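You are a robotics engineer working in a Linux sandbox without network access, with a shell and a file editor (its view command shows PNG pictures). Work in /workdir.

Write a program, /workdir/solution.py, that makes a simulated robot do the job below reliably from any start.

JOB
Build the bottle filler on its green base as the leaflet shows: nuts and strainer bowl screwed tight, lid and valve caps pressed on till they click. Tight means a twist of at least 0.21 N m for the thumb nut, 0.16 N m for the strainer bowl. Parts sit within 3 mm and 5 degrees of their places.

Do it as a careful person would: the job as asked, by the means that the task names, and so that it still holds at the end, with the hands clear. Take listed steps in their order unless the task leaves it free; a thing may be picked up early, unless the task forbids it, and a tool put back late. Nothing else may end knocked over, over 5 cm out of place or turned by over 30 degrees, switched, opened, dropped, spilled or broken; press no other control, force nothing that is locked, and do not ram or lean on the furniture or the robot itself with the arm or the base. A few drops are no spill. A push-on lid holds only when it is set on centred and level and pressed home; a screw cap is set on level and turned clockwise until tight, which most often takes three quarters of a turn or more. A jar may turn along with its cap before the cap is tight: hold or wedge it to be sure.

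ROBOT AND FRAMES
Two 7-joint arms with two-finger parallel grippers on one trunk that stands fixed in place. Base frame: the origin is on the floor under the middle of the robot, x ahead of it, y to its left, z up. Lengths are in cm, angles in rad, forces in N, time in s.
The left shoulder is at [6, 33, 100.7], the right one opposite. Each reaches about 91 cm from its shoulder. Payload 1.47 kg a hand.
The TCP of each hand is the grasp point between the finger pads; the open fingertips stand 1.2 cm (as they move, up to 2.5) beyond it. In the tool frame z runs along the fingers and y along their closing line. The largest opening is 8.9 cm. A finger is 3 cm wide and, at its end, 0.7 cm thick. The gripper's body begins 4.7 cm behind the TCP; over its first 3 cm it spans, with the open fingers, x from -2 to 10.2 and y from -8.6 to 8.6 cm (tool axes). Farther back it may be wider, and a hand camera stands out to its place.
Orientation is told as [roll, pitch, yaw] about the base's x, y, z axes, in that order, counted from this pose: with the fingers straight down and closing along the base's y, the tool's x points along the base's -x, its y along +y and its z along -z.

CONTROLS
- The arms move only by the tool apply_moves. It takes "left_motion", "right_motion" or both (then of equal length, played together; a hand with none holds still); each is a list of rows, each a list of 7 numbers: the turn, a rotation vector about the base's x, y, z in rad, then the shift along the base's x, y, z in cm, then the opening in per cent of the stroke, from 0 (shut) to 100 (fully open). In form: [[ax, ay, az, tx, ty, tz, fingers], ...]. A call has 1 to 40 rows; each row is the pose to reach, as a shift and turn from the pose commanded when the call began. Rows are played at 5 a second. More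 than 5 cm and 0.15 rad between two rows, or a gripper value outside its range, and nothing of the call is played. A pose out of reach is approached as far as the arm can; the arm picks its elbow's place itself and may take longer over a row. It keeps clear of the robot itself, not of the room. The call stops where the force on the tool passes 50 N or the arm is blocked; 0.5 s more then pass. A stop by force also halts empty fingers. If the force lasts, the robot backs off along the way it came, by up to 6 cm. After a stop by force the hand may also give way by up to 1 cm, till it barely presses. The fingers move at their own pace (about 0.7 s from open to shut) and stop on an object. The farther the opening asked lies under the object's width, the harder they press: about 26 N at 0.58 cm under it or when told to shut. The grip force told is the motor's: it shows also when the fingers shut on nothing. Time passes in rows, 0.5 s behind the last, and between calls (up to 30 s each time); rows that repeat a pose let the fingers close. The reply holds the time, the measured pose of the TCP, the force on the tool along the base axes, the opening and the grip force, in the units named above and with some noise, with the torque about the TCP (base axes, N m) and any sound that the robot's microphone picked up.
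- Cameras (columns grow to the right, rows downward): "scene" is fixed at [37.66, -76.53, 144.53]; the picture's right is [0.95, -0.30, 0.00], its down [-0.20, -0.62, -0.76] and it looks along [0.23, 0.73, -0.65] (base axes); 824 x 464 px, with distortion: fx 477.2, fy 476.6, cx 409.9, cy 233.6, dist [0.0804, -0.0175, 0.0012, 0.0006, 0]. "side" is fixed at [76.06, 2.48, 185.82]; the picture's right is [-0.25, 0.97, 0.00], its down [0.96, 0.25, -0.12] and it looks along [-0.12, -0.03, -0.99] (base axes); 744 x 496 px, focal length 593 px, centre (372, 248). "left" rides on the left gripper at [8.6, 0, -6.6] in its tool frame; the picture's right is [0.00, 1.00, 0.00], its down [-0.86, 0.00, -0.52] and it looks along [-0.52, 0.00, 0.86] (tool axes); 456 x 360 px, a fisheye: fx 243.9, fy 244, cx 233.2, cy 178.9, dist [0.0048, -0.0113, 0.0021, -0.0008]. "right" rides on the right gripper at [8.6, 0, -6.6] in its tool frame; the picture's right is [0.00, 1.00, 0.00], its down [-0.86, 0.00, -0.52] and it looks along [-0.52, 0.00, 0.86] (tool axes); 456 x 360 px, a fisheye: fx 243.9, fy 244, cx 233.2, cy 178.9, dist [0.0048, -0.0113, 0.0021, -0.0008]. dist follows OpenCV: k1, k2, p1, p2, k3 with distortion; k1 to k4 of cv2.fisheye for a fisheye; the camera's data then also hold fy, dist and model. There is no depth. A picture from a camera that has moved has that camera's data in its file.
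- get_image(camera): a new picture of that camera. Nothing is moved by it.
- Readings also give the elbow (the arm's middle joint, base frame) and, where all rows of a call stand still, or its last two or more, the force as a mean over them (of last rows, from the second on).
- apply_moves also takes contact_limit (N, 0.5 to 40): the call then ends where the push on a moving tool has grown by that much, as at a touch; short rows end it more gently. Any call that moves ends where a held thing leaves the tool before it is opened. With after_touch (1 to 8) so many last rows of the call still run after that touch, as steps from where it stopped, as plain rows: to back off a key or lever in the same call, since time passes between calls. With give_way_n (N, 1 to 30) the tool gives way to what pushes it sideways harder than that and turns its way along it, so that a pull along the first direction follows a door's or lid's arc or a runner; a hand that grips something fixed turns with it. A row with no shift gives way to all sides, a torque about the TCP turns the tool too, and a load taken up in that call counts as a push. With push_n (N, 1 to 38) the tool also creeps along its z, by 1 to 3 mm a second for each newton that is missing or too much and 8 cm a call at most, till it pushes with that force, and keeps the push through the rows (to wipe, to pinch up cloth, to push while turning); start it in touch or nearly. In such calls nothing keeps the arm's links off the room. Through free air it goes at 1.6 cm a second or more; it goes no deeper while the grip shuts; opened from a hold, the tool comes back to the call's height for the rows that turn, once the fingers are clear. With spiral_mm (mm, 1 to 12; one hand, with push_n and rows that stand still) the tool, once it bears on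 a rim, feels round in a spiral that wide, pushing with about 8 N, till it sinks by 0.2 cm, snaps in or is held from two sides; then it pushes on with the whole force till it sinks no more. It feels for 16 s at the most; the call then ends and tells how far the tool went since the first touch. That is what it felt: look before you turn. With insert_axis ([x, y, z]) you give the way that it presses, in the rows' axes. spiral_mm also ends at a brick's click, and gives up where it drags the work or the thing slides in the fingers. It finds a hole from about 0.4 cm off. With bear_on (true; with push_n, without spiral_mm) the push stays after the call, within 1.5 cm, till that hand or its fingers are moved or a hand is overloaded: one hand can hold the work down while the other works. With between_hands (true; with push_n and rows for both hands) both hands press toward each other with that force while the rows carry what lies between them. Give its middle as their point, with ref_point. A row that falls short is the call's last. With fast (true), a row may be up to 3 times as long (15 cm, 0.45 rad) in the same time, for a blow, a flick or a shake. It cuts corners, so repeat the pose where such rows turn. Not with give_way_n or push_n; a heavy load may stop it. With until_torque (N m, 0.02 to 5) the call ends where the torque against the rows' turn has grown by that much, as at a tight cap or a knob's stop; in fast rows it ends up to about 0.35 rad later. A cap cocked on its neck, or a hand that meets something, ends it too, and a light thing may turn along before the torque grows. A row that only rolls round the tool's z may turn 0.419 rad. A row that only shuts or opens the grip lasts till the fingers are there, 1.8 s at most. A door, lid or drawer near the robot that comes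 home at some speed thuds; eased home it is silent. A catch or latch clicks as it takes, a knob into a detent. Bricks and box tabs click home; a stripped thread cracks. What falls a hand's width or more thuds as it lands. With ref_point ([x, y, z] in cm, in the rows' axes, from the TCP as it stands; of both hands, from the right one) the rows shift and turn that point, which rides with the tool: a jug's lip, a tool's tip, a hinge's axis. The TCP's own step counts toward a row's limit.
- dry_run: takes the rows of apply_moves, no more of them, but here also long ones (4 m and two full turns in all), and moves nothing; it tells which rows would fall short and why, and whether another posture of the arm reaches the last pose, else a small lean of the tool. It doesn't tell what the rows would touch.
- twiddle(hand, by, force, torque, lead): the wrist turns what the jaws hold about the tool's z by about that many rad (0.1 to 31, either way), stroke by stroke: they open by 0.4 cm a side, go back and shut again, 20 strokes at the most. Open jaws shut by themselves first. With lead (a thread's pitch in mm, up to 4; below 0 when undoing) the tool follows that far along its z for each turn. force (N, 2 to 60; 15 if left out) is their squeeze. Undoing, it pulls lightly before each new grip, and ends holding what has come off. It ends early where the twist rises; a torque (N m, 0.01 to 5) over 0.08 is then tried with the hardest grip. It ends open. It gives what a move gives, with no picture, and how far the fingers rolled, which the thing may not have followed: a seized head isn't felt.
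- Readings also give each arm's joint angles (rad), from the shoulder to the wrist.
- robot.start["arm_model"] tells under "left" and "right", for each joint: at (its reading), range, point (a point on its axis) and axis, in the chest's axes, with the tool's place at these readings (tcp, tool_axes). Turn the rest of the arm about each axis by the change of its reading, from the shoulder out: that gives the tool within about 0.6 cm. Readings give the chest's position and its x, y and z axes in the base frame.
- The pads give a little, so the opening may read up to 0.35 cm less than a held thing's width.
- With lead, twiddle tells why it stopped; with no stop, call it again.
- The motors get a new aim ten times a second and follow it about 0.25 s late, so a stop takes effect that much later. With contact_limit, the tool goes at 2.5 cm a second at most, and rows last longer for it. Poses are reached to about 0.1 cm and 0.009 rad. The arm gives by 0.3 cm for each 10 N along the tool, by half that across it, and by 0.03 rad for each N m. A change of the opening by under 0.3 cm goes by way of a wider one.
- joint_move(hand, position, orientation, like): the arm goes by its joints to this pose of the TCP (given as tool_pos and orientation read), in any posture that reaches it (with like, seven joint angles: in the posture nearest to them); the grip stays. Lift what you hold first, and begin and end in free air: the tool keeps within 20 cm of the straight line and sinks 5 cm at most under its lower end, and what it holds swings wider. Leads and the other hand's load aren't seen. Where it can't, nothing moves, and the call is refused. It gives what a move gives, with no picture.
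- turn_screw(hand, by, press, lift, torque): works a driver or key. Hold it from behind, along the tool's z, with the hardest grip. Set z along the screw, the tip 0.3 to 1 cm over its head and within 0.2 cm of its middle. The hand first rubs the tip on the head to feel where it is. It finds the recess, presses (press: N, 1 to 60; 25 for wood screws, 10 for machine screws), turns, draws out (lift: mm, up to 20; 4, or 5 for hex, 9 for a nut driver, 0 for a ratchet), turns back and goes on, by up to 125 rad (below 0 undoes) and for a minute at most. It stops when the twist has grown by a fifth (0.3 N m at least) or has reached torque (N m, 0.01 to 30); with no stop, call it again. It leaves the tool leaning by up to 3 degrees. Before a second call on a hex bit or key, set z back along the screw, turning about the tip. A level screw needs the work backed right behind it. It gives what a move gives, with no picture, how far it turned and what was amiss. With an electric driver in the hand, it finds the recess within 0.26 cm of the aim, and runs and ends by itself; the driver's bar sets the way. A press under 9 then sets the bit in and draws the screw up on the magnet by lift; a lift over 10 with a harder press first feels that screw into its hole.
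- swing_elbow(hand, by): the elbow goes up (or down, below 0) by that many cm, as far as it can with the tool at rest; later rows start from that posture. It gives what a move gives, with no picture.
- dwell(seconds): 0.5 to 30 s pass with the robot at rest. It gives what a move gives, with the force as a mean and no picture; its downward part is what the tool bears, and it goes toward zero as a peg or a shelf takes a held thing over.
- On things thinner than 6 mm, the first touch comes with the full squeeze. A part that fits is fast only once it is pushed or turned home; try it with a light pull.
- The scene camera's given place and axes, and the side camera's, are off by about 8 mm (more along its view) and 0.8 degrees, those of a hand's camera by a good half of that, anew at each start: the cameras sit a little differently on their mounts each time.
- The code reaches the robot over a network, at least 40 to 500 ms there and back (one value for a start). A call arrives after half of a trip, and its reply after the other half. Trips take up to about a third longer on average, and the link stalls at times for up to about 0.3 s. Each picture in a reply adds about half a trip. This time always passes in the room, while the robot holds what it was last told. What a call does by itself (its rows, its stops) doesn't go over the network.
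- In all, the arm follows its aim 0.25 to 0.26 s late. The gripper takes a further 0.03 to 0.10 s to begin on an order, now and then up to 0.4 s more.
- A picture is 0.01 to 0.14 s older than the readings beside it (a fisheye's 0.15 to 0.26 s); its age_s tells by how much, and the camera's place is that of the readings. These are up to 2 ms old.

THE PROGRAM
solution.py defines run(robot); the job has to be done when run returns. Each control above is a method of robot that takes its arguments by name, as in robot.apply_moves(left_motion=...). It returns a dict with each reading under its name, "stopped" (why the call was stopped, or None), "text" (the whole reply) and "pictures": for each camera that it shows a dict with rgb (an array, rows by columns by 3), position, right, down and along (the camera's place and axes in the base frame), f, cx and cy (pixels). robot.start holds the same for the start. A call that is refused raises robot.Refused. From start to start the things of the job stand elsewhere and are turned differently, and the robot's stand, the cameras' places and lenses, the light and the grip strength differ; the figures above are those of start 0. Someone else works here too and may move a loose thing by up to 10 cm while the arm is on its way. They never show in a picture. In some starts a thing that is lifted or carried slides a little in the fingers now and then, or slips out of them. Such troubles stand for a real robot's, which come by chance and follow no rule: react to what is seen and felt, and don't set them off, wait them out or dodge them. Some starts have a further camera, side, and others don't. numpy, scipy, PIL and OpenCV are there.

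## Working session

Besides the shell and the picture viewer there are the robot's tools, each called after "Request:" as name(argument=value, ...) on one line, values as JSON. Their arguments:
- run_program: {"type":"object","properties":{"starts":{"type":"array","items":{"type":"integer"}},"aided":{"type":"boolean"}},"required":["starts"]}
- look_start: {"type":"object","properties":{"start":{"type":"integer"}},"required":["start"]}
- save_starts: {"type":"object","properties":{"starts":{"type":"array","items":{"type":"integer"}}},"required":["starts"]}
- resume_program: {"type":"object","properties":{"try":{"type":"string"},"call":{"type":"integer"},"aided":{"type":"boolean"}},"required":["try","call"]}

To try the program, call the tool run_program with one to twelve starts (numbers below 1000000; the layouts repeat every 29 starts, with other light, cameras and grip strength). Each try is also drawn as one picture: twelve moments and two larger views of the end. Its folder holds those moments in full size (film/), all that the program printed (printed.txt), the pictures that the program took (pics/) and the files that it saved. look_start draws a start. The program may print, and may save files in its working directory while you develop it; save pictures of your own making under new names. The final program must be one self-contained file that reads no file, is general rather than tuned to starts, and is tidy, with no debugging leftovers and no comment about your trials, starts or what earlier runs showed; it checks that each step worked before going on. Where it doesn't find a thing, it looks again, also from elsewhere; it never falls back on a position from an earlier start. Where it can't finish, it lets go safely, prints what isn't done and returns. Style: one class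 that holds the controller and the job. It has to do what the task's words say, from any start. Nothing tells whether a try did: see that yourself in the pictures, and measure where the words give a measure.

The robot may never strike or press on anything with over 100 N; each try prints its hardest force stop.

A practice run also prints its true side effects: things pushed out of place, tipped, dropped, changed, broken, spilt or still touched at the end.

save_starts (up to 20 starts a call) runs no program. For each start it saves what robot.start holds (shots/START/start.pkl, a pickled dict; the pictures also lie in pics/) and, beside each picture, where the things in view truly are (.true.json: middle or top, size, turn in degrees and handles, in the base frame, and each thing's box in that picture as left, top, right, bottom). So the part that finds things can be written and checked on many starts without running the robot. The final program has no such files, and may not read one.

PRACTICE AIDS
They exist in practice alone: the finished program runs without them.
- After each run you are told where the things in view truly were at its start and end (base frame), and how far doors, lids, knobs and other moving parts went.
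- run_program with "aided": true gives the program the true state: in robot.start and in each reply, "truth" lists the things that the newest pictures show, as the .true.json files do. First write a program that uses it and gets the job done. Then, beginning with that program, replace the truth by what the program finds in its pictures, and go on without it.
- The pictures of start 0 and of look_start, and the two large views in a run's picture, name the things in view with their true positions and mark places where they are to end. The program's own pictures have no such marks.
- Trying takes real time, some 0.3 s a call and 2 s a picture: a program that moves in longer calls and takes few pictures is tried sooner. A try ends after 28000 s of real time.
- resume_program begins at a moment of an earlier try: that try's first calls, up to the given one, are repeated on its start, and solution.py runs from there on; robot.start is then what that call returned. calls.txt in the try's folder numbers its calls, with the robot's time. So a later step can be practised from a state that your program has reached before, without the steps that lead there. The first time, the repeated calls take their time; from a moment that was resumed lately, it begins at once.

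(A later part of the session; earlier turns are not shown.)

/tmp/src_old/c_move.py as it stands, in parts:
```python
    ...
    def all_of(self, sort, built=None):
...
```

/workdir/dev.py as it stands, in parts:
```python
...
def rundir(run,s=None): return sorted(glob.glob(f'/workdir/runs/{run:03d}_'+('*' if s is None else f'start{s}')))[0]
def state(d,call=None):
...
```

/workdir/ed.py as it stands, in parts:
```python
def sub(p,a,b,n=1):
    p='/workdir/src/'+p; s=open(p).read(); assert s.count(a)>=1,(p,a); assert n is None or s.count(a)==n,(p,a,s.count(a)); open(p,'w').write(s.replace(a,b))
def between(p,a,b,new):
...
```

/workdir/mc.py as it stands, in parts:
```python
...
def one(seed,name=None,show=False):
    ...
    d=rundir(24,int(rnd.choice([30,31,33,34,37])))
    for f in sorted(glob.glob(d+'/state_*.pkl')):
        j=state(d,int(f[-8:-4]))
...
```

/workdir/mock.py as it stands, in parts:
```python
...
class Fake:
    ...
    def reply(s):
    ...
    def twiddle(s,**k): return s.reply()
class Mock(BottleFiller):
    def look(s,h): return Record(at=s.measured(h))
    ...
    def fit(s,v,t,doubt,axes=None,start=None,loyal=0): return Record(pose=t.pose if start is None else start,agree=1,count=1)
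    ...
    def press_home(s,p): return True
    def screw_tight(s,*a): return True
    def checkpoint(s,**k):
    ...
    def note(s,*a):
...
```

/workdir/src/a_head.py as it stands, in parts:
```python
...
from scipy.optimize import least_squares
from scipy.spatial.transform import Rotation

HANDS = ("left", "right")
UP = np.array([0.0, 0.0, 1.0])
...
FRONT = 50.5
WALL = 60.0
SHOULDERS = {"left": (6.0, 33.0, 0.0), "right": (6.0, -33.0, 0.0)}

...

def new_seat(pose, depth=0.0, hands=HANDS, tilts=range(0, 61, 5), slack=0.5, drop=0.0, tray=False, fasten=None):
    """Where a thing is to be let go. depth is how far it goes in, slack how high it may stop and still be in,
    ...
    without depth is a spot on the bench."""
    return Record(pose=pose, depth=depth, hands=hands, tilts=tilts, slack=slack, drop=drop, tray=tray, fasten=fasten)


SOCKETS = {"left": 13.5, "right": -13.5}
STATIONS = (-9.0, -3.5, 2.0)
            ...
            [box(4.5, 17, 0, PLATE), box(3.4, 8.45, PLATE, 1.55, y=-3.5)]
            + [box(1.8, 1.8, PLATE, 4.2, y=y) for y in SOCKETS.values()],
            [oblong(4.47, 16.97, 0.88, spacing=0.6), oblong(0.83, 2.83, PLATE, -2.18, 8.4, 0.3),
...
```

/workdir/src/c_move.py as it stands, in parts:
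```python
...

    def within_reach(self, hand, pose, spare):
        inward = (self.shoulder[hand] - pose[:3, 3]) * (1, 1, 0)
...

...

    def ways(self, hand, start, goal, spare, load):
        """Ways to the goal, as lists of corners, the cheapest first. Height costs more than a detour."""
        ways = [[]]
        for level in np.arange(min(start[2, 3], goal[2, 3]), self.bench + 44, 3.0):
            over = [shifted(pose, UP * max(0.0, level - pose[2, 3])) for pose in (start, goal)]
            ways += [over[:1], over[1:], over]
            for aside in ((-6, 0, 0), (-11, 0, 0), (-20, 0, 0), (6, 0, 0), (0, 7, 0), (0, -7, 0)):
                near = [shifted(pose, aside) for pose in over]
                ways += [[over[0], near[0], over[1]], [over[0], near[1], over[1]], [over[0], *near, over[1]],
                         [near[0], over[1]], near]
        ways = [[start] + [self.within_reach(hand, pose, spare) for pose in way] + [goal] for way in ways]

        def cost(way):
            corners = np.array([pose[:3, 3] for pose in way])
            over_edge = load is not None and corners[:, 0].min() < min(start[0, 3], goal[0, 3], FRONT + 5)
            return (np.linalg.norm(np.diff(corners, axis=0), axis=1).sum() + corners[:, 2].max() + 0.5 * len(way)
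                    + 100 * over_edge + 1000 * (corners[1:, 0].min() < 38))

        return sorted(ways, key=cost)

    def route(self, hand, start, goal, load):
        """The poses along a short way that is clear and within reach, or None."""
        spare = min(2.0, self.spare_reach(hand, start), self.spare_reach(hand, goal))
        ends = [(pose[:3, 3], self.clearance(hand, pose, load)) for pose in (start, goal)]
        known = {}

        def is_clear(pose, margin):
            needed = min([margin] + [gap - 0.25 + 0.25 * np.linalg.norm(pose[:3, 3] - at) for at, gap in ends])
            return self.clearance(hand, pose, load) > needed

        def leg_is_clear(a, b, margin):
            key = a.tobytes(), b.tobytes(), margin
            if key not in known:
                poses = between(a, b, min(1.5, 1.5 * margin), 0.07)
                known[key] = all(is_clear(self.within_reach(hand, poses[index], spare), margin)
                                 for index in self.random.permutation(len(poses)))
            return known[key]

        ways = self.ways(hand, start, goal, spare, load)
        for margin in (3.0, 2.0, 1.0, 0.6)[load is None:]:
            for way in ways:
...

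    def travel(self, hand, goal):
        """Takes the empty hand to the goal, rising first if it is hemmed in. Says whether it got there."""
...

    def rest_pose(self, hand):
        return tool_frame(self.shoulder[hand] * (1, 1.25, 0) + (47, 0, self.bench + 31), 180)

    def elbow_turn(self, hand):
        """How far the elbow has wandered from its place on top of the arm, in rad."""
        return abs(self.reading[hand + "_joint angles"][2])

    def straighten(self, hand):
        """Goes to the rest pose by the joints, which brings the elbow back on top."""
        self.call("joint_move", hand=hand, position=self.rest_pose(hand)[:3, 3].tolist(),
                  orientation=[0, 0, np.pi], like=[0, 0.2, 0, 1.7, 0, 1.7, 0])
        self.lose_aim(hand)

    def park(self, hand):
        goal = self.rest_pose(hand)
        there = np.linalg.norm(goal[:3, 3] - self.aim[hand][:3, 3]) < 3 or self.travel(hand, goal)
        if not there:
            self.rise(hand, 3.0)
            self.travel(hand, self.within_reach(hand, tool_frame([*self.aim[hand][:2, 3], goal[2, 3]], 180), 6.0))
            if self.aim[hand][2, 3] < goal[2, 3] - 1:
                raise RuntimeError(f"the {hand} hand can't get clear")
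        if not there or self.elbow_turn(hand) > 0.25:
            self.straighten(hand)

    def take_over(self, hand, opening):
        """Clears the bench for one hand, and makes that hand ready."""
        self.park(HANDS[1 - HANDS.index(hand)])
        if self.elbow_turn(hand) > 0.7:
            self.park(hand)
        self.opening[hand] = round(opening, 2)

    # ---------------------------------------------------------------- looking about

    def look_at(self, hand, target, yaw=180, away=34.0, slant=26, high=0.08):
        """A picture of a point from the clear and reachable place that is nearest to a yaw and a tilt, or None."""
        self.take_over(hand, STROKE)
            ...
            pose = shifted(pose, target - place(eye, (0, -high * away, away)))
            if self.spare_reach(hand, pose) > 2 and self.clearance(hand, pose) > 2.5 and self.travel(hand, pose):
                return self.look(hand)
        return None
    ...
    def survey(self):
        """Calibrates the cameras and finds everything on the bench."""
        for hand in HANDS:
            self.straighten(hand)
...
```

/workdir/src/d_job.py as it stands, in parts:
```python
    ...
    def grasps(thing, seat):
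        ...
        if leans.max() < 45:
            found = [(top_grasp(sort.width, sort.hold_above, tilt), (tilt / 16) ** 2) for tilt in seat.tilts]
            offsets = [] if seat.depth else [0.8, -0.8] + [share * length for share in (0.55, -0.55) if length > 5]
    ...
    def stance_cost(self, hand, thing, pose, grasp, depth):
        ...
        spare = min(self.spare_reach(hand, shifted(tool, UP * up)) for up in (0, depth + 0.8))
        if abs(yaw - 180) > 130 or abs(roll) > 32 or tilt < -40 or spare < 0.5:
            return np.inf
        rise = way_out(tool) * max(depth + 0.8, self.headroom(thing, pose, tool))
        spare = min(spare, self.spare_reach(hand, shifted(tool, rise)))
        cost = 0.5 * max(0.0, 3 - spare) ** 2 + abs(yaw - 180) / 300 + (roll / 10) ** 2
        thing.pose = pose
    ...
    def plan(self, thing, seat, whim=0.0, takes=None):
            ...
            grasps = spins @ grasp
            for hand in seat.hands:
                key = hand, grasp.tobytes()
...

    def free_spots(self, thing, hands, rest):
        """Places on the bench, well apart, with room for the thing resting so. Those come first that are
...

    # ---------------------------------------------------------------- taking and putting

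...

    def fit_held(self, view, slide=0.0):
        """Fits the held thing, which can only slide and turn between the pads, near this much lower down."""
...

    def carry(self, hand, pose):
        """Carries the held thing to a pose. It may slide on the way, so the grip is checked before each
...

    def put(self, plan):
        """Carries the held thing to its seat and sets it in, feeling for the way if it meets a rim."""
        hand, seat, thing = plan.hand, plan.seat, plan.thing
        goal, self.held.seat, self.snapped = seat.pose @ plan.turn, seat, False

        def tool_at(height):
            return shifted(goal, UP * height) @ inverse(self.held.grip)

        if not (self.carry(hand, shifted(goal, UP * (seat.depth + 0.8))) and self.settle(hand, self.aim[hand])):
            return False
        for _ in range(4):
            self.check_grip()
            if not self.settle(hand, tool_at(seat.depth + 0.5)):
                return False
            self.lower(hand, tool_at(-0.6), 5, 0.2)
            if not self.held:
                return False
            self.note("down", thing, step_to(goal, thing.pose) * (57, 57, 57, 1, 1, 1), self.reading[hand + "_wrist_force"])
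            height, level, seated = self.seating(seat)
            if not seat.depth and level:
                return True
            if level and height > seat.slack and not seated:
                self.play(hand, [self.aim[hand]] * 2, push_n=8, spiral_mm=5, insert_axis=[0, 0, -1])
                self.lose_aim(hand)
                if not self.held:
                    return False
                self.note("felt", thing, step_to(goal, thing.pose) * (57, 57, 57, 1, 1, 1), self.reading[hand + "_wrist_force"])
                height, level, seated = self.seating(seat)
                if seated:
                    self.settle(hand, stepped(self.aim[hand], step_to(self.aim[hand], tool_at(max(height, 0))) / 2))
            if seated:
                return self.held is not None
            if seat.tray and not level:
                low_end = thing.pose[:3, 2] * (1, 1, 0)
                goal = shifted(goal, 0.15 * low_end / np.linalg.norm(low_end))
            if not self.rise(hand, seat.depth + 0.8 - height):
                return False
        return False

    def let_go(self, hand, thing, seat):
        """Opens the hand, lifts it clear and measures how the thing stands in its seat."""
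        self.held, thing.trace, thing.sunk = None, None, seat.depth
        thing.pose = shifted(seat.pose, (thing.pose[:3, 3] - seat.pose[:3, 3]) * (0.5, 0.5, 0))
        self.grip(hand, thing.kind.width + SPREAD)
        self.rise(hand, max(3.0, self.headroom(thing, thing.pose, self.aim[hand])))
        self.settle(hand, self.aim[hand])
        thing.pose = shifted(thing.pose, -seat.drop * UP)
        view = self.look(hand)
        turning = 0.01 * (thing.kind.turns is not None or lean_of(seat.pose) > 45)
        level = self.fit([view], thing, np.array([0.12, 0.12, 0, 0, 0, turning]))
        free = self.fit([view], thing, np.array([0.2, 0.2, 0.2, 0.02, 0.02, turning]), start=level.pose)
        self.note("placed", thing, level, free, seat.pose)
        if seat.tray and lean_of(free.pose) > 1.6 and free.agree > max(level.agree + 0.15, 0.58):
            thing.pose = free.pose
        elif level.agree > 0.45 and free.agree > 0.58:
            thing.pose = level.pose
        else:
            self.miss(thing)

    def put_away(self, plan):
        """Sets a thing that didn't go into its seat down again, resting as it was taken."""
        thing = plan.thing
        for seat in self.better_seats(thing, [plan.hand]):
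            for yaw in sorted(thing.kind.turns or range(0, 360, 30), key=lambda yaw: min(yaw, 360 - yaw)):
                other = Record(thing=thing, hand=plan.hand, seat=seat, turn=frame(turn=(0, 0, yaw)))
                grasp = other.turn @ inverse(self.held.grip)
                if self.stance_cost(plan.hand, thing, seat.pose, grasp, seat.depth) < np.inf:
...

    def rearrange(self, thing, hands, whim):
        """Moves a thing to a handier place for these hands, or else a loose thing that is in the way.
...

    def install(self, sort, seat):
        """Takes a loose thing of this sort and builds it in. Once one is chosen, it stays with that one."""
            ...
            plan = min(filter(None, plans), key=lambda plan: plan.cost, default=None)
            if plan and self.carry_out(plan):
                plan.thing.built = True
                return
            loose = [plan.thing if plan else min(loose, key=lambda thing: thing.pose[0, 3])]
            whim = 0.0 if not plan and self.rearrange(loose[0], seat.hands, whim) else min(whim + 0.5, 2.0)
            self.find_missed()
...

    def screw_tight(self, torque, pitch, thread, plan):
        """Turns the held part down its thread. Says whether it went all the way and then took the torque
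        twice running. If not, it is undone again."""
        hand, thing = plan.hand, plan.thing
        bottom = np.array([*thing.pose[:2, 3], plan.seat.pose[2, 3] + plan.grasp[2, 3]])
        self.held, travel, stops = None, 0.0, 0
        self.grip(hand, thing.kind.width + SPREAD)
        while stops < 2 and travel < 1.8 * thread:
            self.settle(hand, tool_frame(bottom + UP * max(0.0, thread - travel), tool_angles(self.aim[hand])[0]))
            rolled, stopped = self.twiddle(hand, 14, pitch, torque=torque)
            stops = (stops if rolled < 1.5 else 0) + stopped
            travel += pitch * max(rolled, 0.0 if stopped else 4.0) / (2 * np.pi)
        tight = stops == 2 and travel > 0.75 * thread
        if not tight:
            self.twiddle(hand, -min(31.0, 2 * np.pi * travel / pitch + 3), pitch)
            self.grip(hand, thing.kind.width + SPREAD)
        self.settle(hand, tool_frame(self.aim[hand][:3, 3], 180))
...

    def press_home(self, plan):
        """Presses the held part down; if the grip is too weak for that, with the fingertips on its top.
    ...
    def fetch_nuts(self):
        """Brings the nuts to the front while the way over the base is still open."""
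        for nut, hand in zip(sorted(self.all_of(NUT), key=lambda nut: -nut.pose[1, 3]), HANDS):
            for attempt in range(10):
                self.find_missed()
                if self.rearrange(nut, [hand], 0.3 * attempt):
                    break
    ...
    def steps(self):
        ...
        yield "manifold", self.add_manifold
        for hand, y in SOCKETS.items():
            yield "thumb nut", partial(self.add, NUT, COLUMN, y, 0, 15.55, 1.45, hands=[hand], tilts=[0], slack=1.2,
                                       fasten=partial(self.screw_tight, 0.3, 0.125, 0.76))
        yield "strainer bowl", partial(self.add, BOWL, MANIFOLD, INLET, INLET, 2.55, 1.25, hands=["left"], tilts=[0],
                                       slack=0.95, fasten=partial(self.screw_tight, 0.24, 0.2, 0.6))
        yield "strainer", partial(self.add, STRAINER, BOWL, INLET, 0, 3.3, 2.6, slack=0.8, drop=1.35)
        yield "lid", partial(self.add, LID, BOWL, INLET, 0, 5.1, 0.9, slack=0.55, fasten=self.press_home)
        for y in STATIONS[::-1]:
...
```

```bash
cd /workdir; cp -r src /tmp/src_v7; cat > /tmp/e1.py <<'E'
import sys; sys.path.insert(0,'/workdir')
from ed import *
# ---- arm posture
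sub('c_move.py','''    def within_reach(self, hand, pose, spare):''','''    def wrist_room(self, hand, pose):
        """How far the wrist is, in rad, from its stop and from lying straight, where it would flip over."""
        wrist = place(pose, WRIST) - self.shoulder[hand]
        out = wrist * (1, 1, 0)
        out -= (out @ pose[:3, 2]) * pose[:3, 2]
        wrist -= 7.6 * out / np.linalg.norm(out)
        span = np.linalg.norm(wrist)
        dip = np.arccos(min(1.0, (span ** 2 + 347) / (70.2 * span))) + 0.22 - np.arcsin(wrist[2] / span)
        tool = frame(turn=np.degrees([0, dip, np.arctan2(wrist[1], wrist[0])])).T @ pose
        return min(0.3 * abs(tool[1, 2]) - tool[2, 2], 2.95 - abs(np.arctan2(tool[0, 1], tool[0, 0])))

    def within_reach(self, hand, pose, spare):''')
between('c_move.py','    def ways(self','    def travel(self','''    def ways(self, hand, start, goal, spare, load):
        """Ways to the goal, as lists of corners, the cheapest first. A load is best carried low, and neither
        near the bench's edge nor behind the base."""
        def raised(pose, level):
            return shifted(pose, UP * max(0.0, level - pose[2, 3]))

        ways, side = [[]], np.sign(start[1, 3] - goal[1, 3])
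        for level in np.arange(min(start[2, 3], goal[2, 3]), self.bench + 44, 2.5):
            over = [raised(start, level), raised(goal, level)]
            ways += [over[:1], over[1:], over]
            for aside in ((-6, 0, 0), (-11, 0, 0), (-20, 0, 0), (6, 0, 0), (0, 7, 0), (0, -7, 0)):
                near = [shifted(pose, aside) for pose in over]
                ways += [[over[0], near[0], over[1]], [over[0], near[1], over[1]], [over[0], *near, over[1]],
                         [near[0], over[1]], near]
            for y in (side * 18, side * 23, side * 28, start[1, 3]) if load and abs(level - goal[2, 3] - 2) < 4 else ():
                for low in (raised(start, start[2, 3] + by) for by in (0, 2.5, 5, 8)):
                    foot = shifted(low, (LANE - low[0, 3], y - low[1, 3], 0))
                    head = shifted(over[1], (LANE - goal[0, 3], y - goal[1, 3], 0))
                    ways += [[low, foot, head, over[1]], [foot, head, over[1]], [low, foot, over[1]]]
        ways = [[start] + [self.within_reach(hand, pose, spare) for pose in way] + [goal] for way in ways]

        def cost(way):
            corners = np.array([pose[:3, 3] for pose in way])
            legs = np.diff(corners, axis=0)
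            x, y, z = (corners[:-1] + legs * np.array([0.1, 0.3, 0.5, 0.7, 0.9])[:, None, None]).T
            bounce = 2 + 0.25 * (z - self.bench)
            risk = ndtr((FRONT + 1 - x) / bounce) + 0.5 * ndtr((x - FRONT - 24) / bounce) * (y < 20)
            length = np.linalg.norm(legs, axis=1) @ (1 + 20 * (load is not None) * risk.mean(1))
            return length + corners[:, 2].max() + 0.5 * len(way) + 1000 * (corners[1:, 0].min() < 38)

        return sorted(ways, key=cost)

    def route(self, hand, start, goal, load):
        """The poses along a short way that is clear and within reach, or None."""
        spare = min(2.0, self.spare_reach(hand, start), self.spare_reach(hand, goal))
        room = min(0.2, self.wrist_room(hand, start), self.wrist_room(hand, goal)) - 0.05
        ends = [(pose[:3, 3], self.clearance(hand, pose, load)) for pose in (start, goal)]
        known = {}

        def is_clear(pose, margin):
            needed = min([margin] + [gap - 0.25 + 0.25 * np.linalg.norm(pose[:3, 3] - at) for at, gap in ends])
            return self.wrist_room(hand, pose) > room and self.clearance(hand, pose, load) > needed

        def leg_is_clear(a, b, margin):
            key = a.tobytes(), b.tobytes(), margin
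            if key not in known:
                poses = between(a, b, min(1.5, 1.5 * margin), 0.07)
                known[key] = all(is_clear(self.within_reach(hand, poses[index], spare), margin)
                                 for index in self.random.permutation(len(poses)))
            return known[key]

        ways = self.ways(hand, start, goal, spare, load)
        for margin in (2.7, 2.0, 1.0, 0.6)[load is None:]:
            for way in ways:
                legs = [(a, b) for a, b in zip(way, way[1:]) if np.abs(a - b).max() > 1e-6]
                if all(leg_is_clear(a, b, margin) for a, b in legs):
                    path = [start]
                    for a, b in legs:
                        for pose in between(a, b, 3.0 if load else 4.4):
                            path += between(path[-1], self.within_reach(hand, pose, spare), 4.8, 0.148)
                        path.append(path[-1])
                    return path[1:]
        return None

''')
sub('a_head.py','WALL = 60.0\n','LANE = 63.5\nWALL = 60.0\n')
sub('a_head.py','from scipy.spatial.transform import Rotation\n','from scipy.spatial.transform import Rotation\nfrom scipy.special import ndtr\n')
between('c_move.py','    def rest_pose(self','    # ---------------------------------------------------------------- looking about','''    def rest_pose(self, hand):
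        return tool_frame(self.shoulder[hand] * (1, 1.3, 0) + (52, 0, self.bench + 30), 180)

    def is_twisted(self, hand, limit):
        """Whether the wrist has flipped over, or the elbow has wandered so far from its place on top of the arm."""
        _, _, swivel, _, roll, bend, _ = self.reading[hand + "_joint angles"]
        return abs(swivel) > limit or abs(roll) > 2 or bend < 0

    def straighten(self, hand):
        """Goes to the rest pose by the joints, which brings the elbow back on top."""
        self.call("joint_move", hand=hand, position=self.rest_pose(hand)[:3, 3].tolist(),
                  orientation=[0, 0, np.pi], like=[0, 0.2, 0, 1.7, 0, 1.7, 0])
        self.lose_aim(hand)

    def park(self, hand):
        goal = self.rest_pose(hand)
        if np.linalg.norm(goal[:3, 3] - self.aim[hand][:3, 3]) < 3:
            return
        there = self.travel(hand, goal)
        if not there:
            self.rise(hand, 3.0)
            self.travel(hand, self.within_reach(hand, tool_frame([*self.aim[hand][:2, 3], goal[2, 3]], 180), 6.0))
            if self.clearance(hand, shifted(self.aim[hand], -6 * UP)) < 2:
                raise RuntimeError(f"the {hand} hand can't get clear")
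        if not there or self.is_twisted(hand, 0.4):
            self.straighten(hand)

    def take_over(self, hand, opening):
        """Clears the bench for one hand, and makes that hand ready."""
        self.park(HANDS[1 - HANDS.index(hand)])
        if self.is_twisted(hand, 0.8):
            self.park(hand)
        self.opening[hand] = round(opening, 2)

''')
sub('c_move.py','''            if self.spare_reach(hand, pose) > 2 and self.clearance(hand, pose) > 2.5 and self.travel(hand, pose):
                return self.look(hand)''','''            at_ease = self.spare_reach(hand, pose) > 2 and self.wrist_room(hand, pose) > 0.22
            if at_ease and self.clearance(hand, pose) > 2.5 and self.travel(hand, pose):
                return self.look(hand)''')
sub('d_job.py','''        if abs(yaw - 180) > 130 or abs(roll) > 32 or tilt < -40 or spare < 0.5:
            return np.inf''','''        if abs(yaw - 180) > 130 or abs(roll) > 32 or tilt < -40 or spare < 0.5:
            return np.inf
        room = self.wrist_room(hand, tool)
        if room < 0.12:
            return np.inf''')
sub('d_job.py','''        cost = 0.5 * max(0.0, 3 - spare) ** 2 + abs''','''        cost = 0.5 * max(0.0, 3 - spare) ** 2 + 50 * max(0.0, 0.35 - room) ** 2 + abs''')
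# ---- seats without hands and tilts
sub('a_head.py','hands=HANDS, tilts=range(0, 61, 5), ','')
sub('a_head.py','hands=hands, tilts=tilts, ','')
sub('d_job.py','for tilt in seat.tilts]','for tilt in range(0, 61, 5)]')
sub('d_job.py','for hand in seat.hands:','for hand in HANDS:')
between('d_job.py','    def free_spots(self','    # ---------------------------------------------------------------- taking and putting','''    def free_spots(self, thing, rest):
        """Other places on the bench, well apart, with room for the thing resting so; the near ones first."""
        spots, chosen = [], []
        for x in np.arange(FRONT + 6, FRONT + 16, 3.0):
            for y in np.arange(-50, 44, 2.5):
                pose = frame((x, y, self.bench)) @ rest
                room = min(self.gaps(pose, thing.kind.solids, thing.kind.skin, thing)[1:], default=5.0)
                away = np.linalg.norm(pose[:2, 3] - thing.pose[:2, 3])
                if room > 3.0 and (x < 62 or abs(y) > 24) and (away > 4 or abs(lean_of(rest) - lean_of(thing.pose)) > 30):
                    spots.append((away + 30 * max(0.0, 5 - room) + 10 * (x < FRONT + 8), pose))
        for _, pose in sorted(spots, key=lambda spot: spot[0]):
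            if all(np.linalg.norm(pose[:2, 3] - other[:2, 3]) > 7 for other in chosen):
                chosen.append(pose)
        return chosen

    def better_seats(self, thing):
        """Where a thing can go that can't be built in from where it is: upright if it can be, else lying in
        the open, from where it can be stood up, or at least into the open."""
        sort, lean = thing.kind, lean_of(thing.pose)
        if sort is SPOUT:
            for slot in self.all_of(RACK)[0].pose @ [frame(at) for part, at, _ in RACK_SLOTS if part is SPOUT]:
                if all(np.linalg.norm(other.pose[:3, 3] - slot[:3, 3]) > 2 for other in self.all_of(SPOUT)):
                    yield new_seat(slot, 6.0)
        elif lean < 125:
            yield from (new_seat(spot) for spot in self.free_spots(thing, np.eye(4))[:8])
        for rest in sort.leans[1:]:
            if lean > max(30, rest - 45):
                spots = [self.free_spots(thing, frame(turn=(0, 0, yaw)) @ resting(sort, rest))[:5]
                         for yaw in ((90, -90, 180) if rest < 180 else (0,))]
                yield from (new_seat(spot) for spot in chain(*zip(*spots)))

    def leads_on(self, thing, stop, seat):
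        """Whether a thing that stood upright at this stop could be built in from there."""
        before, (thing.pose, thing.sunk) = (thing.pose, thing.sunk), (stop.pose, stop.depth)
        leads = seat is None or lean_of(stop.pose) > 45 or self.plan(thing, seat) is not None
        thing.pose, thing.sunk = before
        return leads

''')
sub('d_job.py','self.better_seats(thing, [plan.hand])','self.better_seats(thing)')
between('d_job.py','    def rearrange(self','    def install(self','''    def rearrange(self, thing, seat, whim):
        """Moves a thing to a place from where it is easier to take to its seat, or else a loose thing that
        is in the way. Says whether the thing then stands upright there."""
        def gap(other):
            return distance(other.kind.solids, place(inverse(other.pose) @ thing.pose, thing.kind.skin)).min()

        loose = sorted((other for other in self.things if not other.built and not other.sunk), key=gap)
        for other in [thing] + [other for other in loose if other is not thing and gap(other) < 5]:
            takes = {}
            for stop in self.better_seats(other):
                plan = self.plan(other, stop, whim, takes)
                if plan and (other is not thing or self.leads_on(thing, stop, seat)):
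                    return self.carry_out(plan) and other is thing and lean_of(thing.pose) < 45
        raise RuntimeError("can't get hold of the " + thing.kind.name)

''')
sub('d_job.py','self.rearrange(loose[0], seat.hands, whim)','self.rearrange(loose[0], seat, whim)')
sub('d_job.py','''        for nut, hand in zip(sorted(self.all_of(NUT), key=lambda nut: -nut.pose[1, 3]), HANDS):''','''        for nut in sorted(self.all_of(NUT), key=lambda nut: -nut.pose[1, 3]):''')
sub('d_job.py','self.rearrange(nut, [hand], 0.3 * attempt)','self.rearrange(nut, None, 0.3 * attempt)')
sub('d_job.py','''        for hand, y in SOCKETS.items():
            yield "thumb nut", partial(self.add, NUT, COLUMN, y, 0, 15.55, 1.45, hands=[hand], tilts=[0], slack=1.2,''','''        for y in SOCKETS:
            yield "thumb nut", partial(self.add, NUT, COLUMN, y, 0, 15.55, 1.45, slack=1.2,''')
sub('d_job.py','''1.25, hands=["left"], tilts=[0],
                                       slack=0.95, fasten''','''1.25, slack=0.95,
                                       fasten''')
sub('a_head.py','SOCKETS = {"left": 13.5, "right": -13.5}','SOCKETS = (13.5, -13.5)')
sub('a_head.py','SOCKETS.values()','SOCKETS',None); sub('d_job.py','SOCKETS.values()','SOCKETS',None)
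between('d_job.py','    def screw_tight(self','        while stops < 2','''    def screw_tight(self, torque, pitch, thread, plan):
        """Leaves the held part on its thread and turns it down with the hand that reaches it from straight above.
        Says whether it went all the way and then took the torque twice running. If not, it is undone again."""
        thing, sort, seat = plan.thing, plan.thing.kind, plan.seat
        self.let_go(plan.hand, thing, new_seat(shifted(seat.pose, thread * UP), seat.depth - thread))
        self.find_missed()
        if np.linalg.norm(thing.pose[:3, 3] - seat.pose[:3, 3]) > thread + 0.4 or lean_of(thing.pose) > 5:
            return False
        start = frame(thing.pose[:3, 3], (0, 0, 180)) @ top_grasp(sort.width, sort.hold_above, 0)
        hand = plan.hand = max(HANDS, key=lambda hand: self.spare_reach(hand, start))
        self.take_over(hand, sort.width + SPREAD)
        above = self.within_reach(hand, shifted(start, UP * self.headroom(thing, thing.pose, start)), 0.5)
        if not (self.travel(hand, above) and self.lower(hand, start, 8, 0.5)):
            return False
        bottom, travel, stops = start[:3, 3] - thread * UP, 0.0, 0
''')
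E
python3 /tmp/e1.py; grep -n "hands\b" src/*.py | head; sed -n '/def carry_out/,/return fast/p' src/d_job.py
```

```text
src/d_job.py:486:        """Sets down what is still held, and takes the hands clear."""
src/d_job.py:510:            print(f"Not done ({trouble}): taking the hands clear")
    def carry_out(self, plan):
        """Moves a thing as planned and fastens it. Says whether it is then seen in its seat."""
        thing, seat = plan.thing, plan.seat
        self.note("plan", plan.hand, thing, thing.pose @ plan.grasp, seat.pose @ plan.turn @ plan.grasp, plan.cost)
        if not (self.pick(plan) and self.put(plan)):
            if self.held:
                self.put_away(plan)
            return False
        self.checkpoint(plan=plan)
        unfastened = new_seat(shifted(seat.pose, UP * (thing.pose[2, 3] - seat.pose[2, 3])), seat.depth)
        fast = seat.fasten is None or seat.fasten(plan)
        if not thing.missed:
            self.let_go(plan.hand, thing, seat if fast else unfastened)
        self.find_missed()
        off = inverse(seat.pose) @ shifted(thing.pose, seat.drop * UP)
        return fast and np.linalg.norm(off[:3, 3]) < 0.4 and lean_of(off) < 1.6
```

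```bash
cd /workdir; python3 sh.py '027_*' ' down strainer bowl .* 9[01]\.' | grep -v == | sed 's/.*\] \(\[.*\]\) \[.*/\1/'; cat > /tmp/e2.py <<'E'
import sys; sys.path.insert(0,'/workdir')
from ed import *
between('d_job.py','        self.checkpoint(plan=plan)','    def rearrange(self','''        self.checkpoint(plan=plan)
        unpressed = new_seat(shifted(seat.pose, UP * (thing.pose[2, 3] - seat.pose[2, 3])), seat.depth)
        home = not seat.snaps or self.press_home(plan)
        return self.let_go(plan.hand, thing, seat if home else unpressed) and home

''')
between('d_job.py','    def let_go(self','    def put_away(self','''    def let_go(self, hand, thing, seat):
        """Opens the hand and lifts it clear. Says whether the thing is then seen in its seat."""
        if not thing.missed:
            self.held, thing.trace, thing.sunk = None, None, seat.depth
            thing.pose = shifted(seat.pose, (thing.pose[:3, 3] - seat.pose[:3, 3]) * (0.5, 0.5, 0))
            self.grip(hand, thing.kind.width + SPREAD)
            self.rise(hand, max(3.0, self.headroom(thing, thing.pose, self.aim[hand])))
            self.settle(hand, self.aim[hand])
            thing.pose = shifted(thing.pose, -seat.drop * UP)
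            self.measure_placed(self.look(hand), thing, seat)
        self.find_missed()
        off = inverse(seat.pose) @ shifted(thing.pose, seat.drop * UP)
        return np.linalg.norm(off[:3, 3]) < 0.4 and lean_of(off) < 1.6

    def measure_placed(self, view, thing, seat):
        turning = 0.01 * (thing.kind.turns is not None or lean_of(seat.pose) > 45)
        level = self.fit([view], thing, np.array([0.12, 0.12, 0, 0, 0, turning]))
        free = self.fit([view], thing, np.array([0.2, 0.2, 0.2, 0.02, 0.02, turning]), start=level.pose)
        self.note("placed", thing, level, free, seat.pose)
        if seat.tray and lean_of(free.pose) > 1.6 and free.agree > max(level.agree + 0.15, 0.58):
            thing.pose = free.pose
        elif level.agree > 0.45 and free.agree > 0.58:
            thing.pose = level.pose
        else:
            self.miss(thing)

''')
sub('d_job.py','''            if plan and self.carry_out(plan):
                plan.thing.built''','''            if plan and self.carry_out(plan) and (not seat.screw or self.screw_tight(plan.thing, seat, *seat.screw)):
                plan.thing.built''')
between('d_job.py','    def screw_tight(self','    def press_home(self','''    def screw_tight(self, thing, seat, torque, pitch, thread):
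        """Turns a part down from the start of its thread, with the hand that reaches it from straight above.
        Says whether it went all the way and then took the torque twice running. If not, it is undone again."""
        sort, travel, stops = thing.kind, 0.0, 0
        start = frame(thing.pose[:3, 3], (0, 0, 180)) @ top_grasp(sort.width, sort.hold_above, 0)
        hand = max(HANDS, key=lambda hand: self.spare_reach(hand, start))
        above = self.within_reach(hand, shifted(start, UP * self.headroom(thing, thing.pose, start)), 0.5)
        self.take_over(hand, sort.width + SPREAD)
        if not (self.travel(hand, above) and self.lower(hand, start, 8, 0.5)):
            return False
        while stops < 2 and travel < 1.8 * thread:
            self.settle(hand, tool_frame(start[:3, 3] - UP * min(thread, travel), tool_angles(self.aim[hand])[0]))
            rolled, stopped = self.twiddle(hand, 14, pitch, torque=torque)
            stops = (stops if rolled < 1.5 else 0) + stopped
            travel += pitch * max(rolled, 0.0 if stopped else 4.0) / (2 * np.pi)
        tight = stops == 2 and travel > 0.75 * thread
        if not tight:
            self.twiddle(hand, -min(31.0, 2 * np.pi * travel / pitch + 3), pitch)
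            self.grip(hand, sort.width + SPREAD)
        self.settle(hand, tool_frame(self.aim[hand][:3, 3], 180))
        sunk = thread * tight
        return self.let_go(hand, thing, new_seat(shifted(seat.pose, -sunk * UP), seat.depth + sunk)) and tight

''')
between('d_job.py','            yield "thumb nut"','        yield "strainer",','''            yield "thumb nut", partial(self.add, NUT, COLUMN, y, 0, 16.31, 0.69, slack=0.44, screw=(0.3, 0.125, 0.76))
        yield "strainer bowl", partial(self.add, BOWL, MANIFOLD, INLET, INLET, 3.15, 0.65, slack=0.35, screw=(0.24, 0.2, 0.6))
''')
sub('d_job.py','fasten=self.press_home','snaps=True',2)
between('a_head.py','def new_seat(','SOCKETS =','''def new_seat(pose, depth=0.0, slack=0.5, drop=0.0, tray=False, snaps=False, screw=None):
    """Where a thing is to be let go. depth is how far it goes in, slack how high it may stop and still be in,
    and drop how far it sinks from there by itself. In a tray, one end may catch on the rim. screw holds the
    torque, the pitch and the length of a thread. A seat without depth is a spot on the bench."""
    return Record(pose=pose, depth=depth, slack=slack, drop=drop, tray=tray, snaps=snaps, screw=screw)


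''')
# ---- in-hand fit and pecking
between('d_job.py','    def fit_held(self','    def carry(self','''    def fit_held(self, view, slide=0.0, turn=0.04):
        """Fits the held thing, which can only slide and turn between the pads, near this much lower down."""
        thing, tool = self.held.thing, self.tool(view)
        axes = tool @ frame((0, 0, fingertip(thing.kind.width) - 0.7))
        doubt = np.array([0.35, 0.02, 0.3, 0, turn, 0] if slide else [0.2, 0.02, 0.25, 0, turn, 0])
        return self.fit([view], thing, doubt, axes, shifted(tool @ self.held.grip, -slide * UP), loyal=0.08)

    def check_grip(self):
        """Measures how the thing sits in the fingers now, by the plainest change that the picture bears out.
        Says whether that is as before."""
        held = self.held
        view = self.look(held.hand)
        result, turned = self.fit_held(view, turn=0.0), self.fit_held(view)
        self.note("turned", result.agree, turned.agree, step_to(self.tool(view) @ held.grip, turned.pose) * (57, 57, 57, 1, 1, 1))
        if turned.agree > result.agree + 0.07:
            result = turned
        if result.agree < 0.68:
            slid = [self.fit_held(view, slide, turn) for turn in (0.0, 0.12) for slide in np.arange(0.01, 3.2, 0.4)]
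            best = max(slid, key=lambda fit: fit.agree)
            result = best if best.agree > result.agree + 0.08 else result
        grip = inverse(self.tool(view)) @ result.pose
        change = step_to(held.grip, grip)
        self.note("held", held.thing, self.reading[held.hand + "_grip_width"], change * (57, 57, 57, 1, 1, 1), result.agree)
        if result.agree < 0.4 or (np.linalg.norm(change[3:]) < 0.2 and np.linalg.norm(change[:3]) < 0.04):
            return True
        held.grip, held.thing.pose = grip, result.pose
        return False

''')
between('d_job.py','    def put(self','    def let_go(self','''    def put(self, plan):
        """Carries the held thing to its seat and sets it in. If it meets a rim, it feels round for the way in;
        a long thing would only tip in the fingers by that, so it is tried again a little to each side."""
        hand, seat, thing = plan.hand, plan.seat, plan.thing
        goal, self.held.seat, self.snapped = seat.pose @ plan.turn, seat, False

        def tool_at(height, aside=(0, 0, 0)):
            return shifted(goal, UP * height + aside) @ inverse(self.held.grip)

        if not (self.carry(hand, shifted(goal, UP * (seat.depth + 0.8))) and self.settle(hand, self.aim[hand])):
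            return False
        is_long = thing.kind.hold_above > 5 and seat.depth > 0
        for aside in place(frame(turn=(0, 0, tool_angles(self.aim[hand])[0])), TRIALS if is_long else TRIALS[:1] * 4):
            self.check_grip()
            if not self.settle(hand, tool_at(seat.depth + 0.5, aside)):
                return False
            self.lower(hand, tool_at(-0.6, aside), 5, 0.2)
            if not self.held:
                return False
            self.note("down", thing, step_to(goal, thing.pose) * (57, 57, 57, 1, 1, 1), self.reading[hand + "_wrist_force"])
            height, level, seated = self.seating(seat)
            if not seat.depth and level:
                return True
            if level and seat.slack < height < seat.depth + (-0.8 if is_long else 1.0) and not seated:
                self.play(hand, [self.aim[hand]] * 2, push_n=8, spiral_mm=2 if is_long else 5, insert_axis=[0, 0, -1])
                self.lose_aim(hand)
                if not self.held:
                    return False
                self.note("felt", thing, step_to(goal, thing.pose) * (57, 57, 57, 1, 1, 1), self.reading[hand + "_wrist_force"])
                height, level, seated = self.seating(seat)
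                if seated:
                    self.settle(hand, stepped(self.aim[hand], step_to(self.aim[hand], tool_at(max(height, 0))) / 2))
            if seated:
                return self.held is not None
            if seat.tray and not level:
                low_end = thing.pose[:3, 2] * (1, 1, 0)
                goal = shifted(goal, 0.15 * low_end / np.linalg.norm(low_end))
            if not self.rise(hand, seat.depth + 0.8 - height):
                return False
        return False

''')
sub('a_head.py','''SHOULDERS = {''','''TRIALS = [(0.25 * x, 0.2 * y, 0) for x, y in ((0, 0), (1, 0), (-1, 0), (0, 1), (0, -1), (2, 0), (-2, 0),
                                              (1, 1), (-1, -1), (1, -1), (-1, 1))]
SHOULDERS = {''')
E
python3 /tmp/e2.py; sed -i 's/def screw_tight(s,\*a): return True/def screw_tight(s,t,seat,*a): t.pose=shifted(t.pose,-a[2]*UP); return True/; s/r\[h+._joint angles.\]=\[0\]\*7/r[h+"_joint angles"]=[0]*7/' mock.py; export OMP_NUM_THREADS=1 OPENBLAS_NUM_THREADS=1; time python3 mock.py 027_start45 027_start43 | cut -c1-200
```

```text
#457 1091s down strainer bowl [69.62 8.86 91.12] y-0.2 [-0. -0. 0.03 0.07 0.17 0.59] [0.2, 2.4, 1.2]
[0.27 -0.15 0.02 -0.04 0.17 0.6]
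[-0.26 -0.22 0.04 0.06 0.06 0.58]
[0.09 -0.07 0.1 0.06 0.16 0.6]
[0.32 0.03 0.28 0.05 0.21 0.6]
[0.07 -0.09 0.07 0.05 0.06 0.6]
START /027_start45
   0 left drip pan [56. 34.] take [91. 15.] put [90. 15.] cost 10.1 -> [69. -2. 75.] cpu 2.1 len 53 maxz 11 minx 58 gap 4.0
  30 left bottle nest [65. 33.] take [94. 15.] put [90. 15.] cost 9.5 -> [69. -2. 75.] cpu 1.8 len 45 maxz 9 minx 64 gap 3.4
  61 left bottle [78. 40.] take [170.  15.] put [140.  15.] cost 8.3 -> [69. -8. 76.] cpu 5.3 len 61 maxz 9 minx 64 gap 2.6
  96 left bottle [72. 24.] take [160.  10.] put [120.  10.] cost 7.6 -> [69. -2. 76.] cpu 4.6 len 41 maxz 9 minx 63 gap 5.4
 127 left bottle [81. 22.] take [170.  15.] put [110.  15.] cost 8.0 -> [69.  3. 76.] cpu 4.0 len 43 maxz 9 minx 64 gap 2.8
 158 left thumb nut [86.  9.] take [160.  35.] put [120.  35.] cost 16.9 -> [66. 25. 74.] cpu 3.0 len 35 maxz 11 minx 66 gap 3.3
 186 left thumb nut [82. -1.] take [140.  35.] put [120.  35.] cost 17.1 -> [66. 32. 74.] cpu 7.3 len 50 maxz 8 minx 66 gap 3.7
 216 right column [ 73. -28.] take [270.  35.] put [180.  35.] cost 10.5 -> [69. 15. 75.] cpu 11.0 len 55 maxz 10 minx 63 gap 1.3
 259 right column [ 73. -22.] take [180.   5.] put [180.   5.] cost 5.1 -> [ 69. -12.  75.] cpu 0.7 len 11 maxz 7 minx 69 gap 0.8
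 290 left manifold [57.  4.] take [82. 20.] put [90. 20.] cost 9.5 -> [69.  1. 88.] cpu 2.2 len 28 maxz 21 minx 57 gap 3.5
 327 left thumb nut [66. 32.] take [180.   5.] put [180.   5.] cost 8.8 -> [69. 15. 91.] cpu 8.4 len 28 maxz 19 minx 66 gap 1.5
 355 left thumb nut [66. 25.] take [130.  25.] put [140.  25.] cost 11.5 -> [ 69. -12.  91.] cpu 9.6 len 58 maxz 24 minx 66 gap 3.4
 384 left strainer bowl [ 55. -20.] take [150.  10.] put [180.  10.] cost 6.9 -> [69.  9. 91.] cpu 8.0 len 49 maxz 21 minx 56 gap 2.7
 412 left strainer [ 56. -28.] take [130.  20.] put [170.  20.] cost 9.8 -> [69.  9. 92.] cpu 7.6 len 59 maxz 34 minx 57 gap 3.3
 442 right lid [ 61. -46.] take [220.  25.] put [210.  25.] cost 10.4 -> [69.  9. 96.] cpu 13.1 len 82 maxz 26 minx 61 gap 3.4
 479 right spout [ 73. -33.] take [260.  25.] put [260.  25.] cost 12.5 -> [69.  3. 85.] cpu 18.4 len 46 maxz 21 minx 64 gap 2.9
 514 right spout [ 73. -37.] take [250.  15.] put [240.  15.] cost 9.5 -> [69. -2. 85.] cpu 12.4 len 45 maxz 21 minx 64 gap 3.3
 550 right spout [ 73. -42.] take [210.  10.] put [250.  10.] cost 9.3 -> [69. -8. 85.] cpu 7.3 len 44 maxz 21 minx 64 gap 2.9
 587 right valve cap [ 62. -32.] take [260.  20.] put [260.  20.] cost 12.2 -> [69.  3. 92.] cpu 34.4 len 49 maxz 21 minx 62 gap 2.4
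 616 right valve cap [ 56. -36.] take [240.  10.] put [240.  10.] cost 9.4 -> [69. -2. 92.] cpu 23.1 len 51 maxz 21 minx 58 gap 2.3
 645 right valve cap [ 68. -22.] take [180.  10.] put [260.  10.] cost 9.2 -> [69. -8. 92.] cpu 12.8 len 35 maxz 21 minx 64 gap 2.6

START /027_start43
   0 left drip pan [56. 35.] take [93. 15.] put [90. 15.] cost 10.1 -> [69. -2. 75.] cpu 2.0 len 54 maxz 11 minx 58 gap 3.3
  30 left bottle nest [66. 35.] take [91. 15.] put [90. 15.] cost 9.8 -> [69. -2. 75.] cpu 2.1 len 59 maxz 11 minx 63 gap 3.3
  62 left bottle [75. 39.] take [170.  15.] put [140.  15.] cost 8.3 -> [69. -8. 76.] cpu 5.9 len 64 maxz 11 minx 63 gap 3.3
  97 left bottle [78. 25.] take [160.  10.] put [120.  10.] cost 7.6 -> [69. -2. 76.] cpu 4.8 len 46 maxz 11 minx 63 gap 4.0
 128 left bottle [66. 24.] take [150.   5.] put [120.   5.] cost 7.2 -> [69.  3. 76.] cpu 4.0 len 28 maxz 9 minx 64 gap 3.2
 158 left thumb nut [80.  9.] take [170.  20.] put [200.  20.] cost 12.3 -> [66. 25. 74.] cpu 4.9 len 32 maxz 8 minx 66 gap 3.7
 185 left thumb nut [83. -1.] take [140.  35.] put [120.  35.] cost 18.0 -> [66. 32. 74.] cpu 7.4 len 51 maxz 8 minx 66 gap 3.8
 215 right column [ 73. -28.] take [270.  35.] put [180.  35.] cost 10.5 -> [69. 15. 75.] cpu 8.0 len 55 maxz 10 minx 63 gap 1.3
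 258 right column [ 73. -22.] take [180.   5.] put [180.   5.] cost 5.1 -> [ 69. -12.  75.] cpu 0.7 len 11 maxz 7 minx 69 gap 0.8
 289 left manifold [58.  4.] take [83. 20.] put [90. 20.] cost 9.5 -> [69.  1. 88.] cpu 2.4 len 26 maxz 21 minx 59 gap 2.8
 326 left thumb nut [66. 32.] take [180.   5.] put [180.   5.] cost 8.8 -> [69. 15. 91.] cpu 8.1 len 28 maxz 19 minx 65 gap 1.5
 354 left thumb nut [66. 25.] take [130.  25.] put [140.  25.] cost 11.5 -> [ 69. -12.  91.] cpu 8.7 len 58 maxz 24 minx 66 gap 3.4
 383 left strainer bowl [ 55. -23.] take [170.  15.] put [180.  15.] cost 7.3 -> [69.  9. 91.] cpu 6.7 len 50 maxz 21 minx 57 gap 3.3
 412 right strainer [ 54. -31.] take [240.  25.] put [210.  25.] cost 10.4 -> [69.  9. 92.] cpu 5.0 len 53 maxz 29 minx 55 gap 3.4
 446 right lid [ 64. -45.] take [210.  25.] put [210.  25.] cost 10.3 -> [69.  9. 96.] cpu 10.4 len 80 maxz 26 minx 64 gap 3.7
 480 right spout [ 73. -33.] take [260.  25.] put [260.  25.] cost 12.6 -> [69.  3. 85.] cpu 16.9 len 46 maxz 21 minx 64 gap 2.9
 516 right spout [ 73. -37.] take [250.  15.] put [240.  15.] cost 9.5 -> [69. -2. 85.] cpu 13.5 len 45 maxz 21 minx 64 gap 3.3
 551 right spout [ 73. -42.] take [200.  10.] put [250.  10.] cost 9.4 -> [69. -8. 85.] cpu 7.5 len 44 maxz 21 minx 64 gap 2.9
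 589 left valve cap [ 57. -16.] take [140.  15.] put [90. 15.] cost 11.4 -> [69.  3. 92.] cpu 31.1 len 39 maxz 21 minx 58 gap 2.5
 623 right valve cap [ 62. -27.] take [240.  10.] put [240.  10.] cost 9.4 -> [69. -2. 92.] cpu 23.6 len 39 maxz 21 minx 62 gap 2.4
 658 right valve cap [ 65. -34.] take [210.  10.] put [260.  10.] cost 9.1 -> [69. -8. 92.] cpu 12.8 len 40 maxz 21 minx 64 gap 2.6

real	3m21.669s
user	6m24.863s
sys	0m0.308s
```

```bash
cd /workdir; export OMP_NUM_THREADS=1 OPENBLAS_NUM_THREADS=1; cat > prof.py <<'E'
from mock import *
import cProfile,pstats
d=rundir(27,44)
for f in sorted(glob.glob(d+'/state_*.pkl')):
    j=state(d,int(f[-8:-4]))
    if j.done==int(sys.argv[1]): break
j.__class__=Mock; j.arm_error={h:np.zeros(3) for h in HANDS}; j.robot=Fake(j); j.reading=j.robot.reply(); j.aim=dict(j.robot.pose); j.t0=time.process_time(); j.info=''
cProfile.run('j.upto(j.done+1)','/tmp/p.out')
pstats.Stats('/tmp/p.out').sort_stats('cumtime').print_stats(22)
E
python3 prof.py 18 | cut -c1-150 | grep -v '^$' | sed 's#/usr/.*site-packages/##'
```

```text
   0 right valve cap [ 63. -29.] take [250.  20.] put [260.  20.] cost 12.1 -> [70.  3. 92.] cpu 37.6 len 45 maxz 22 minx 63 gap 2.4
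Tue Dec 22 04:48:15 2026    /tmp/p.out
         5347575 function calls (5346729 primitive calls) in 37.572 seconds
   Ordered by: cumulative time
   List reduced from 322 to 22 due to restriction <22>
   ncalls  tottime  percall  cumtime  percall filename:lineno(function)
        1    0.000    0.000   37.572   37.572 {built-in method builtins.exec}
        1    0.000    0.000   37.572   37.572 <string>:1(<module>)
        1    0.000    0.000   37.572   37.572 <string>:1773(_upto)
        1    0.000    0.000   37.571   37.571 <string>:1623(add)
        1    0.000    0.000   37.571   37.571 <string>:1543(install)
        3    0.036    0.012   32.990   10.997 <string>:1251(plan)
     9148    6.607    0.001   29.518    0.003 <string>:851(gaps)
     3528    0.339    0.000   20.753    0.006 <string>:1221(stance_cost)
        5    0.003    0.001   16.459    3.292 /workdir/mock.py:44(route)
        5    0.041    0.008   16.393    3.279 <string>:988(route)
2345/1615    0.012    0.000   14.961    0.009 {built-in method builtins.all}
     3026    0.017    0.000   14.959    0.005 <string>:1011(<genexpr>)
     1899    0.089    0.000   14.942    0.008 <string>:999(leg_is_clear)
     3543    0.058    0.000   13.087    0.004 <string>:1003(<genexpr>)
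     2813    0.102    0.000   12.658    0.004 <string>:995(is_clear)
       33    0.000    0.000   12.181    0.369 <string>:1258(first_sound)
        3    0.000    0.000   12.180    4.060 <string>:1245(can_carry)
     2866    0.129    0.000   11.847    0.004 <string>:867(clearance)
    51858    8.517    0.000    9.543    0.000 <string>:135(distance)
   307111    5.197    0.000    6.092    0.000 <string>:68(place)
   583339    4.668    0.000    4.668    0.000 {method 'reduce' of 'numpy.ufunc' objects}
        1    0.000    0.000    4.580    4.580 <string>:1515(carry_out)
```

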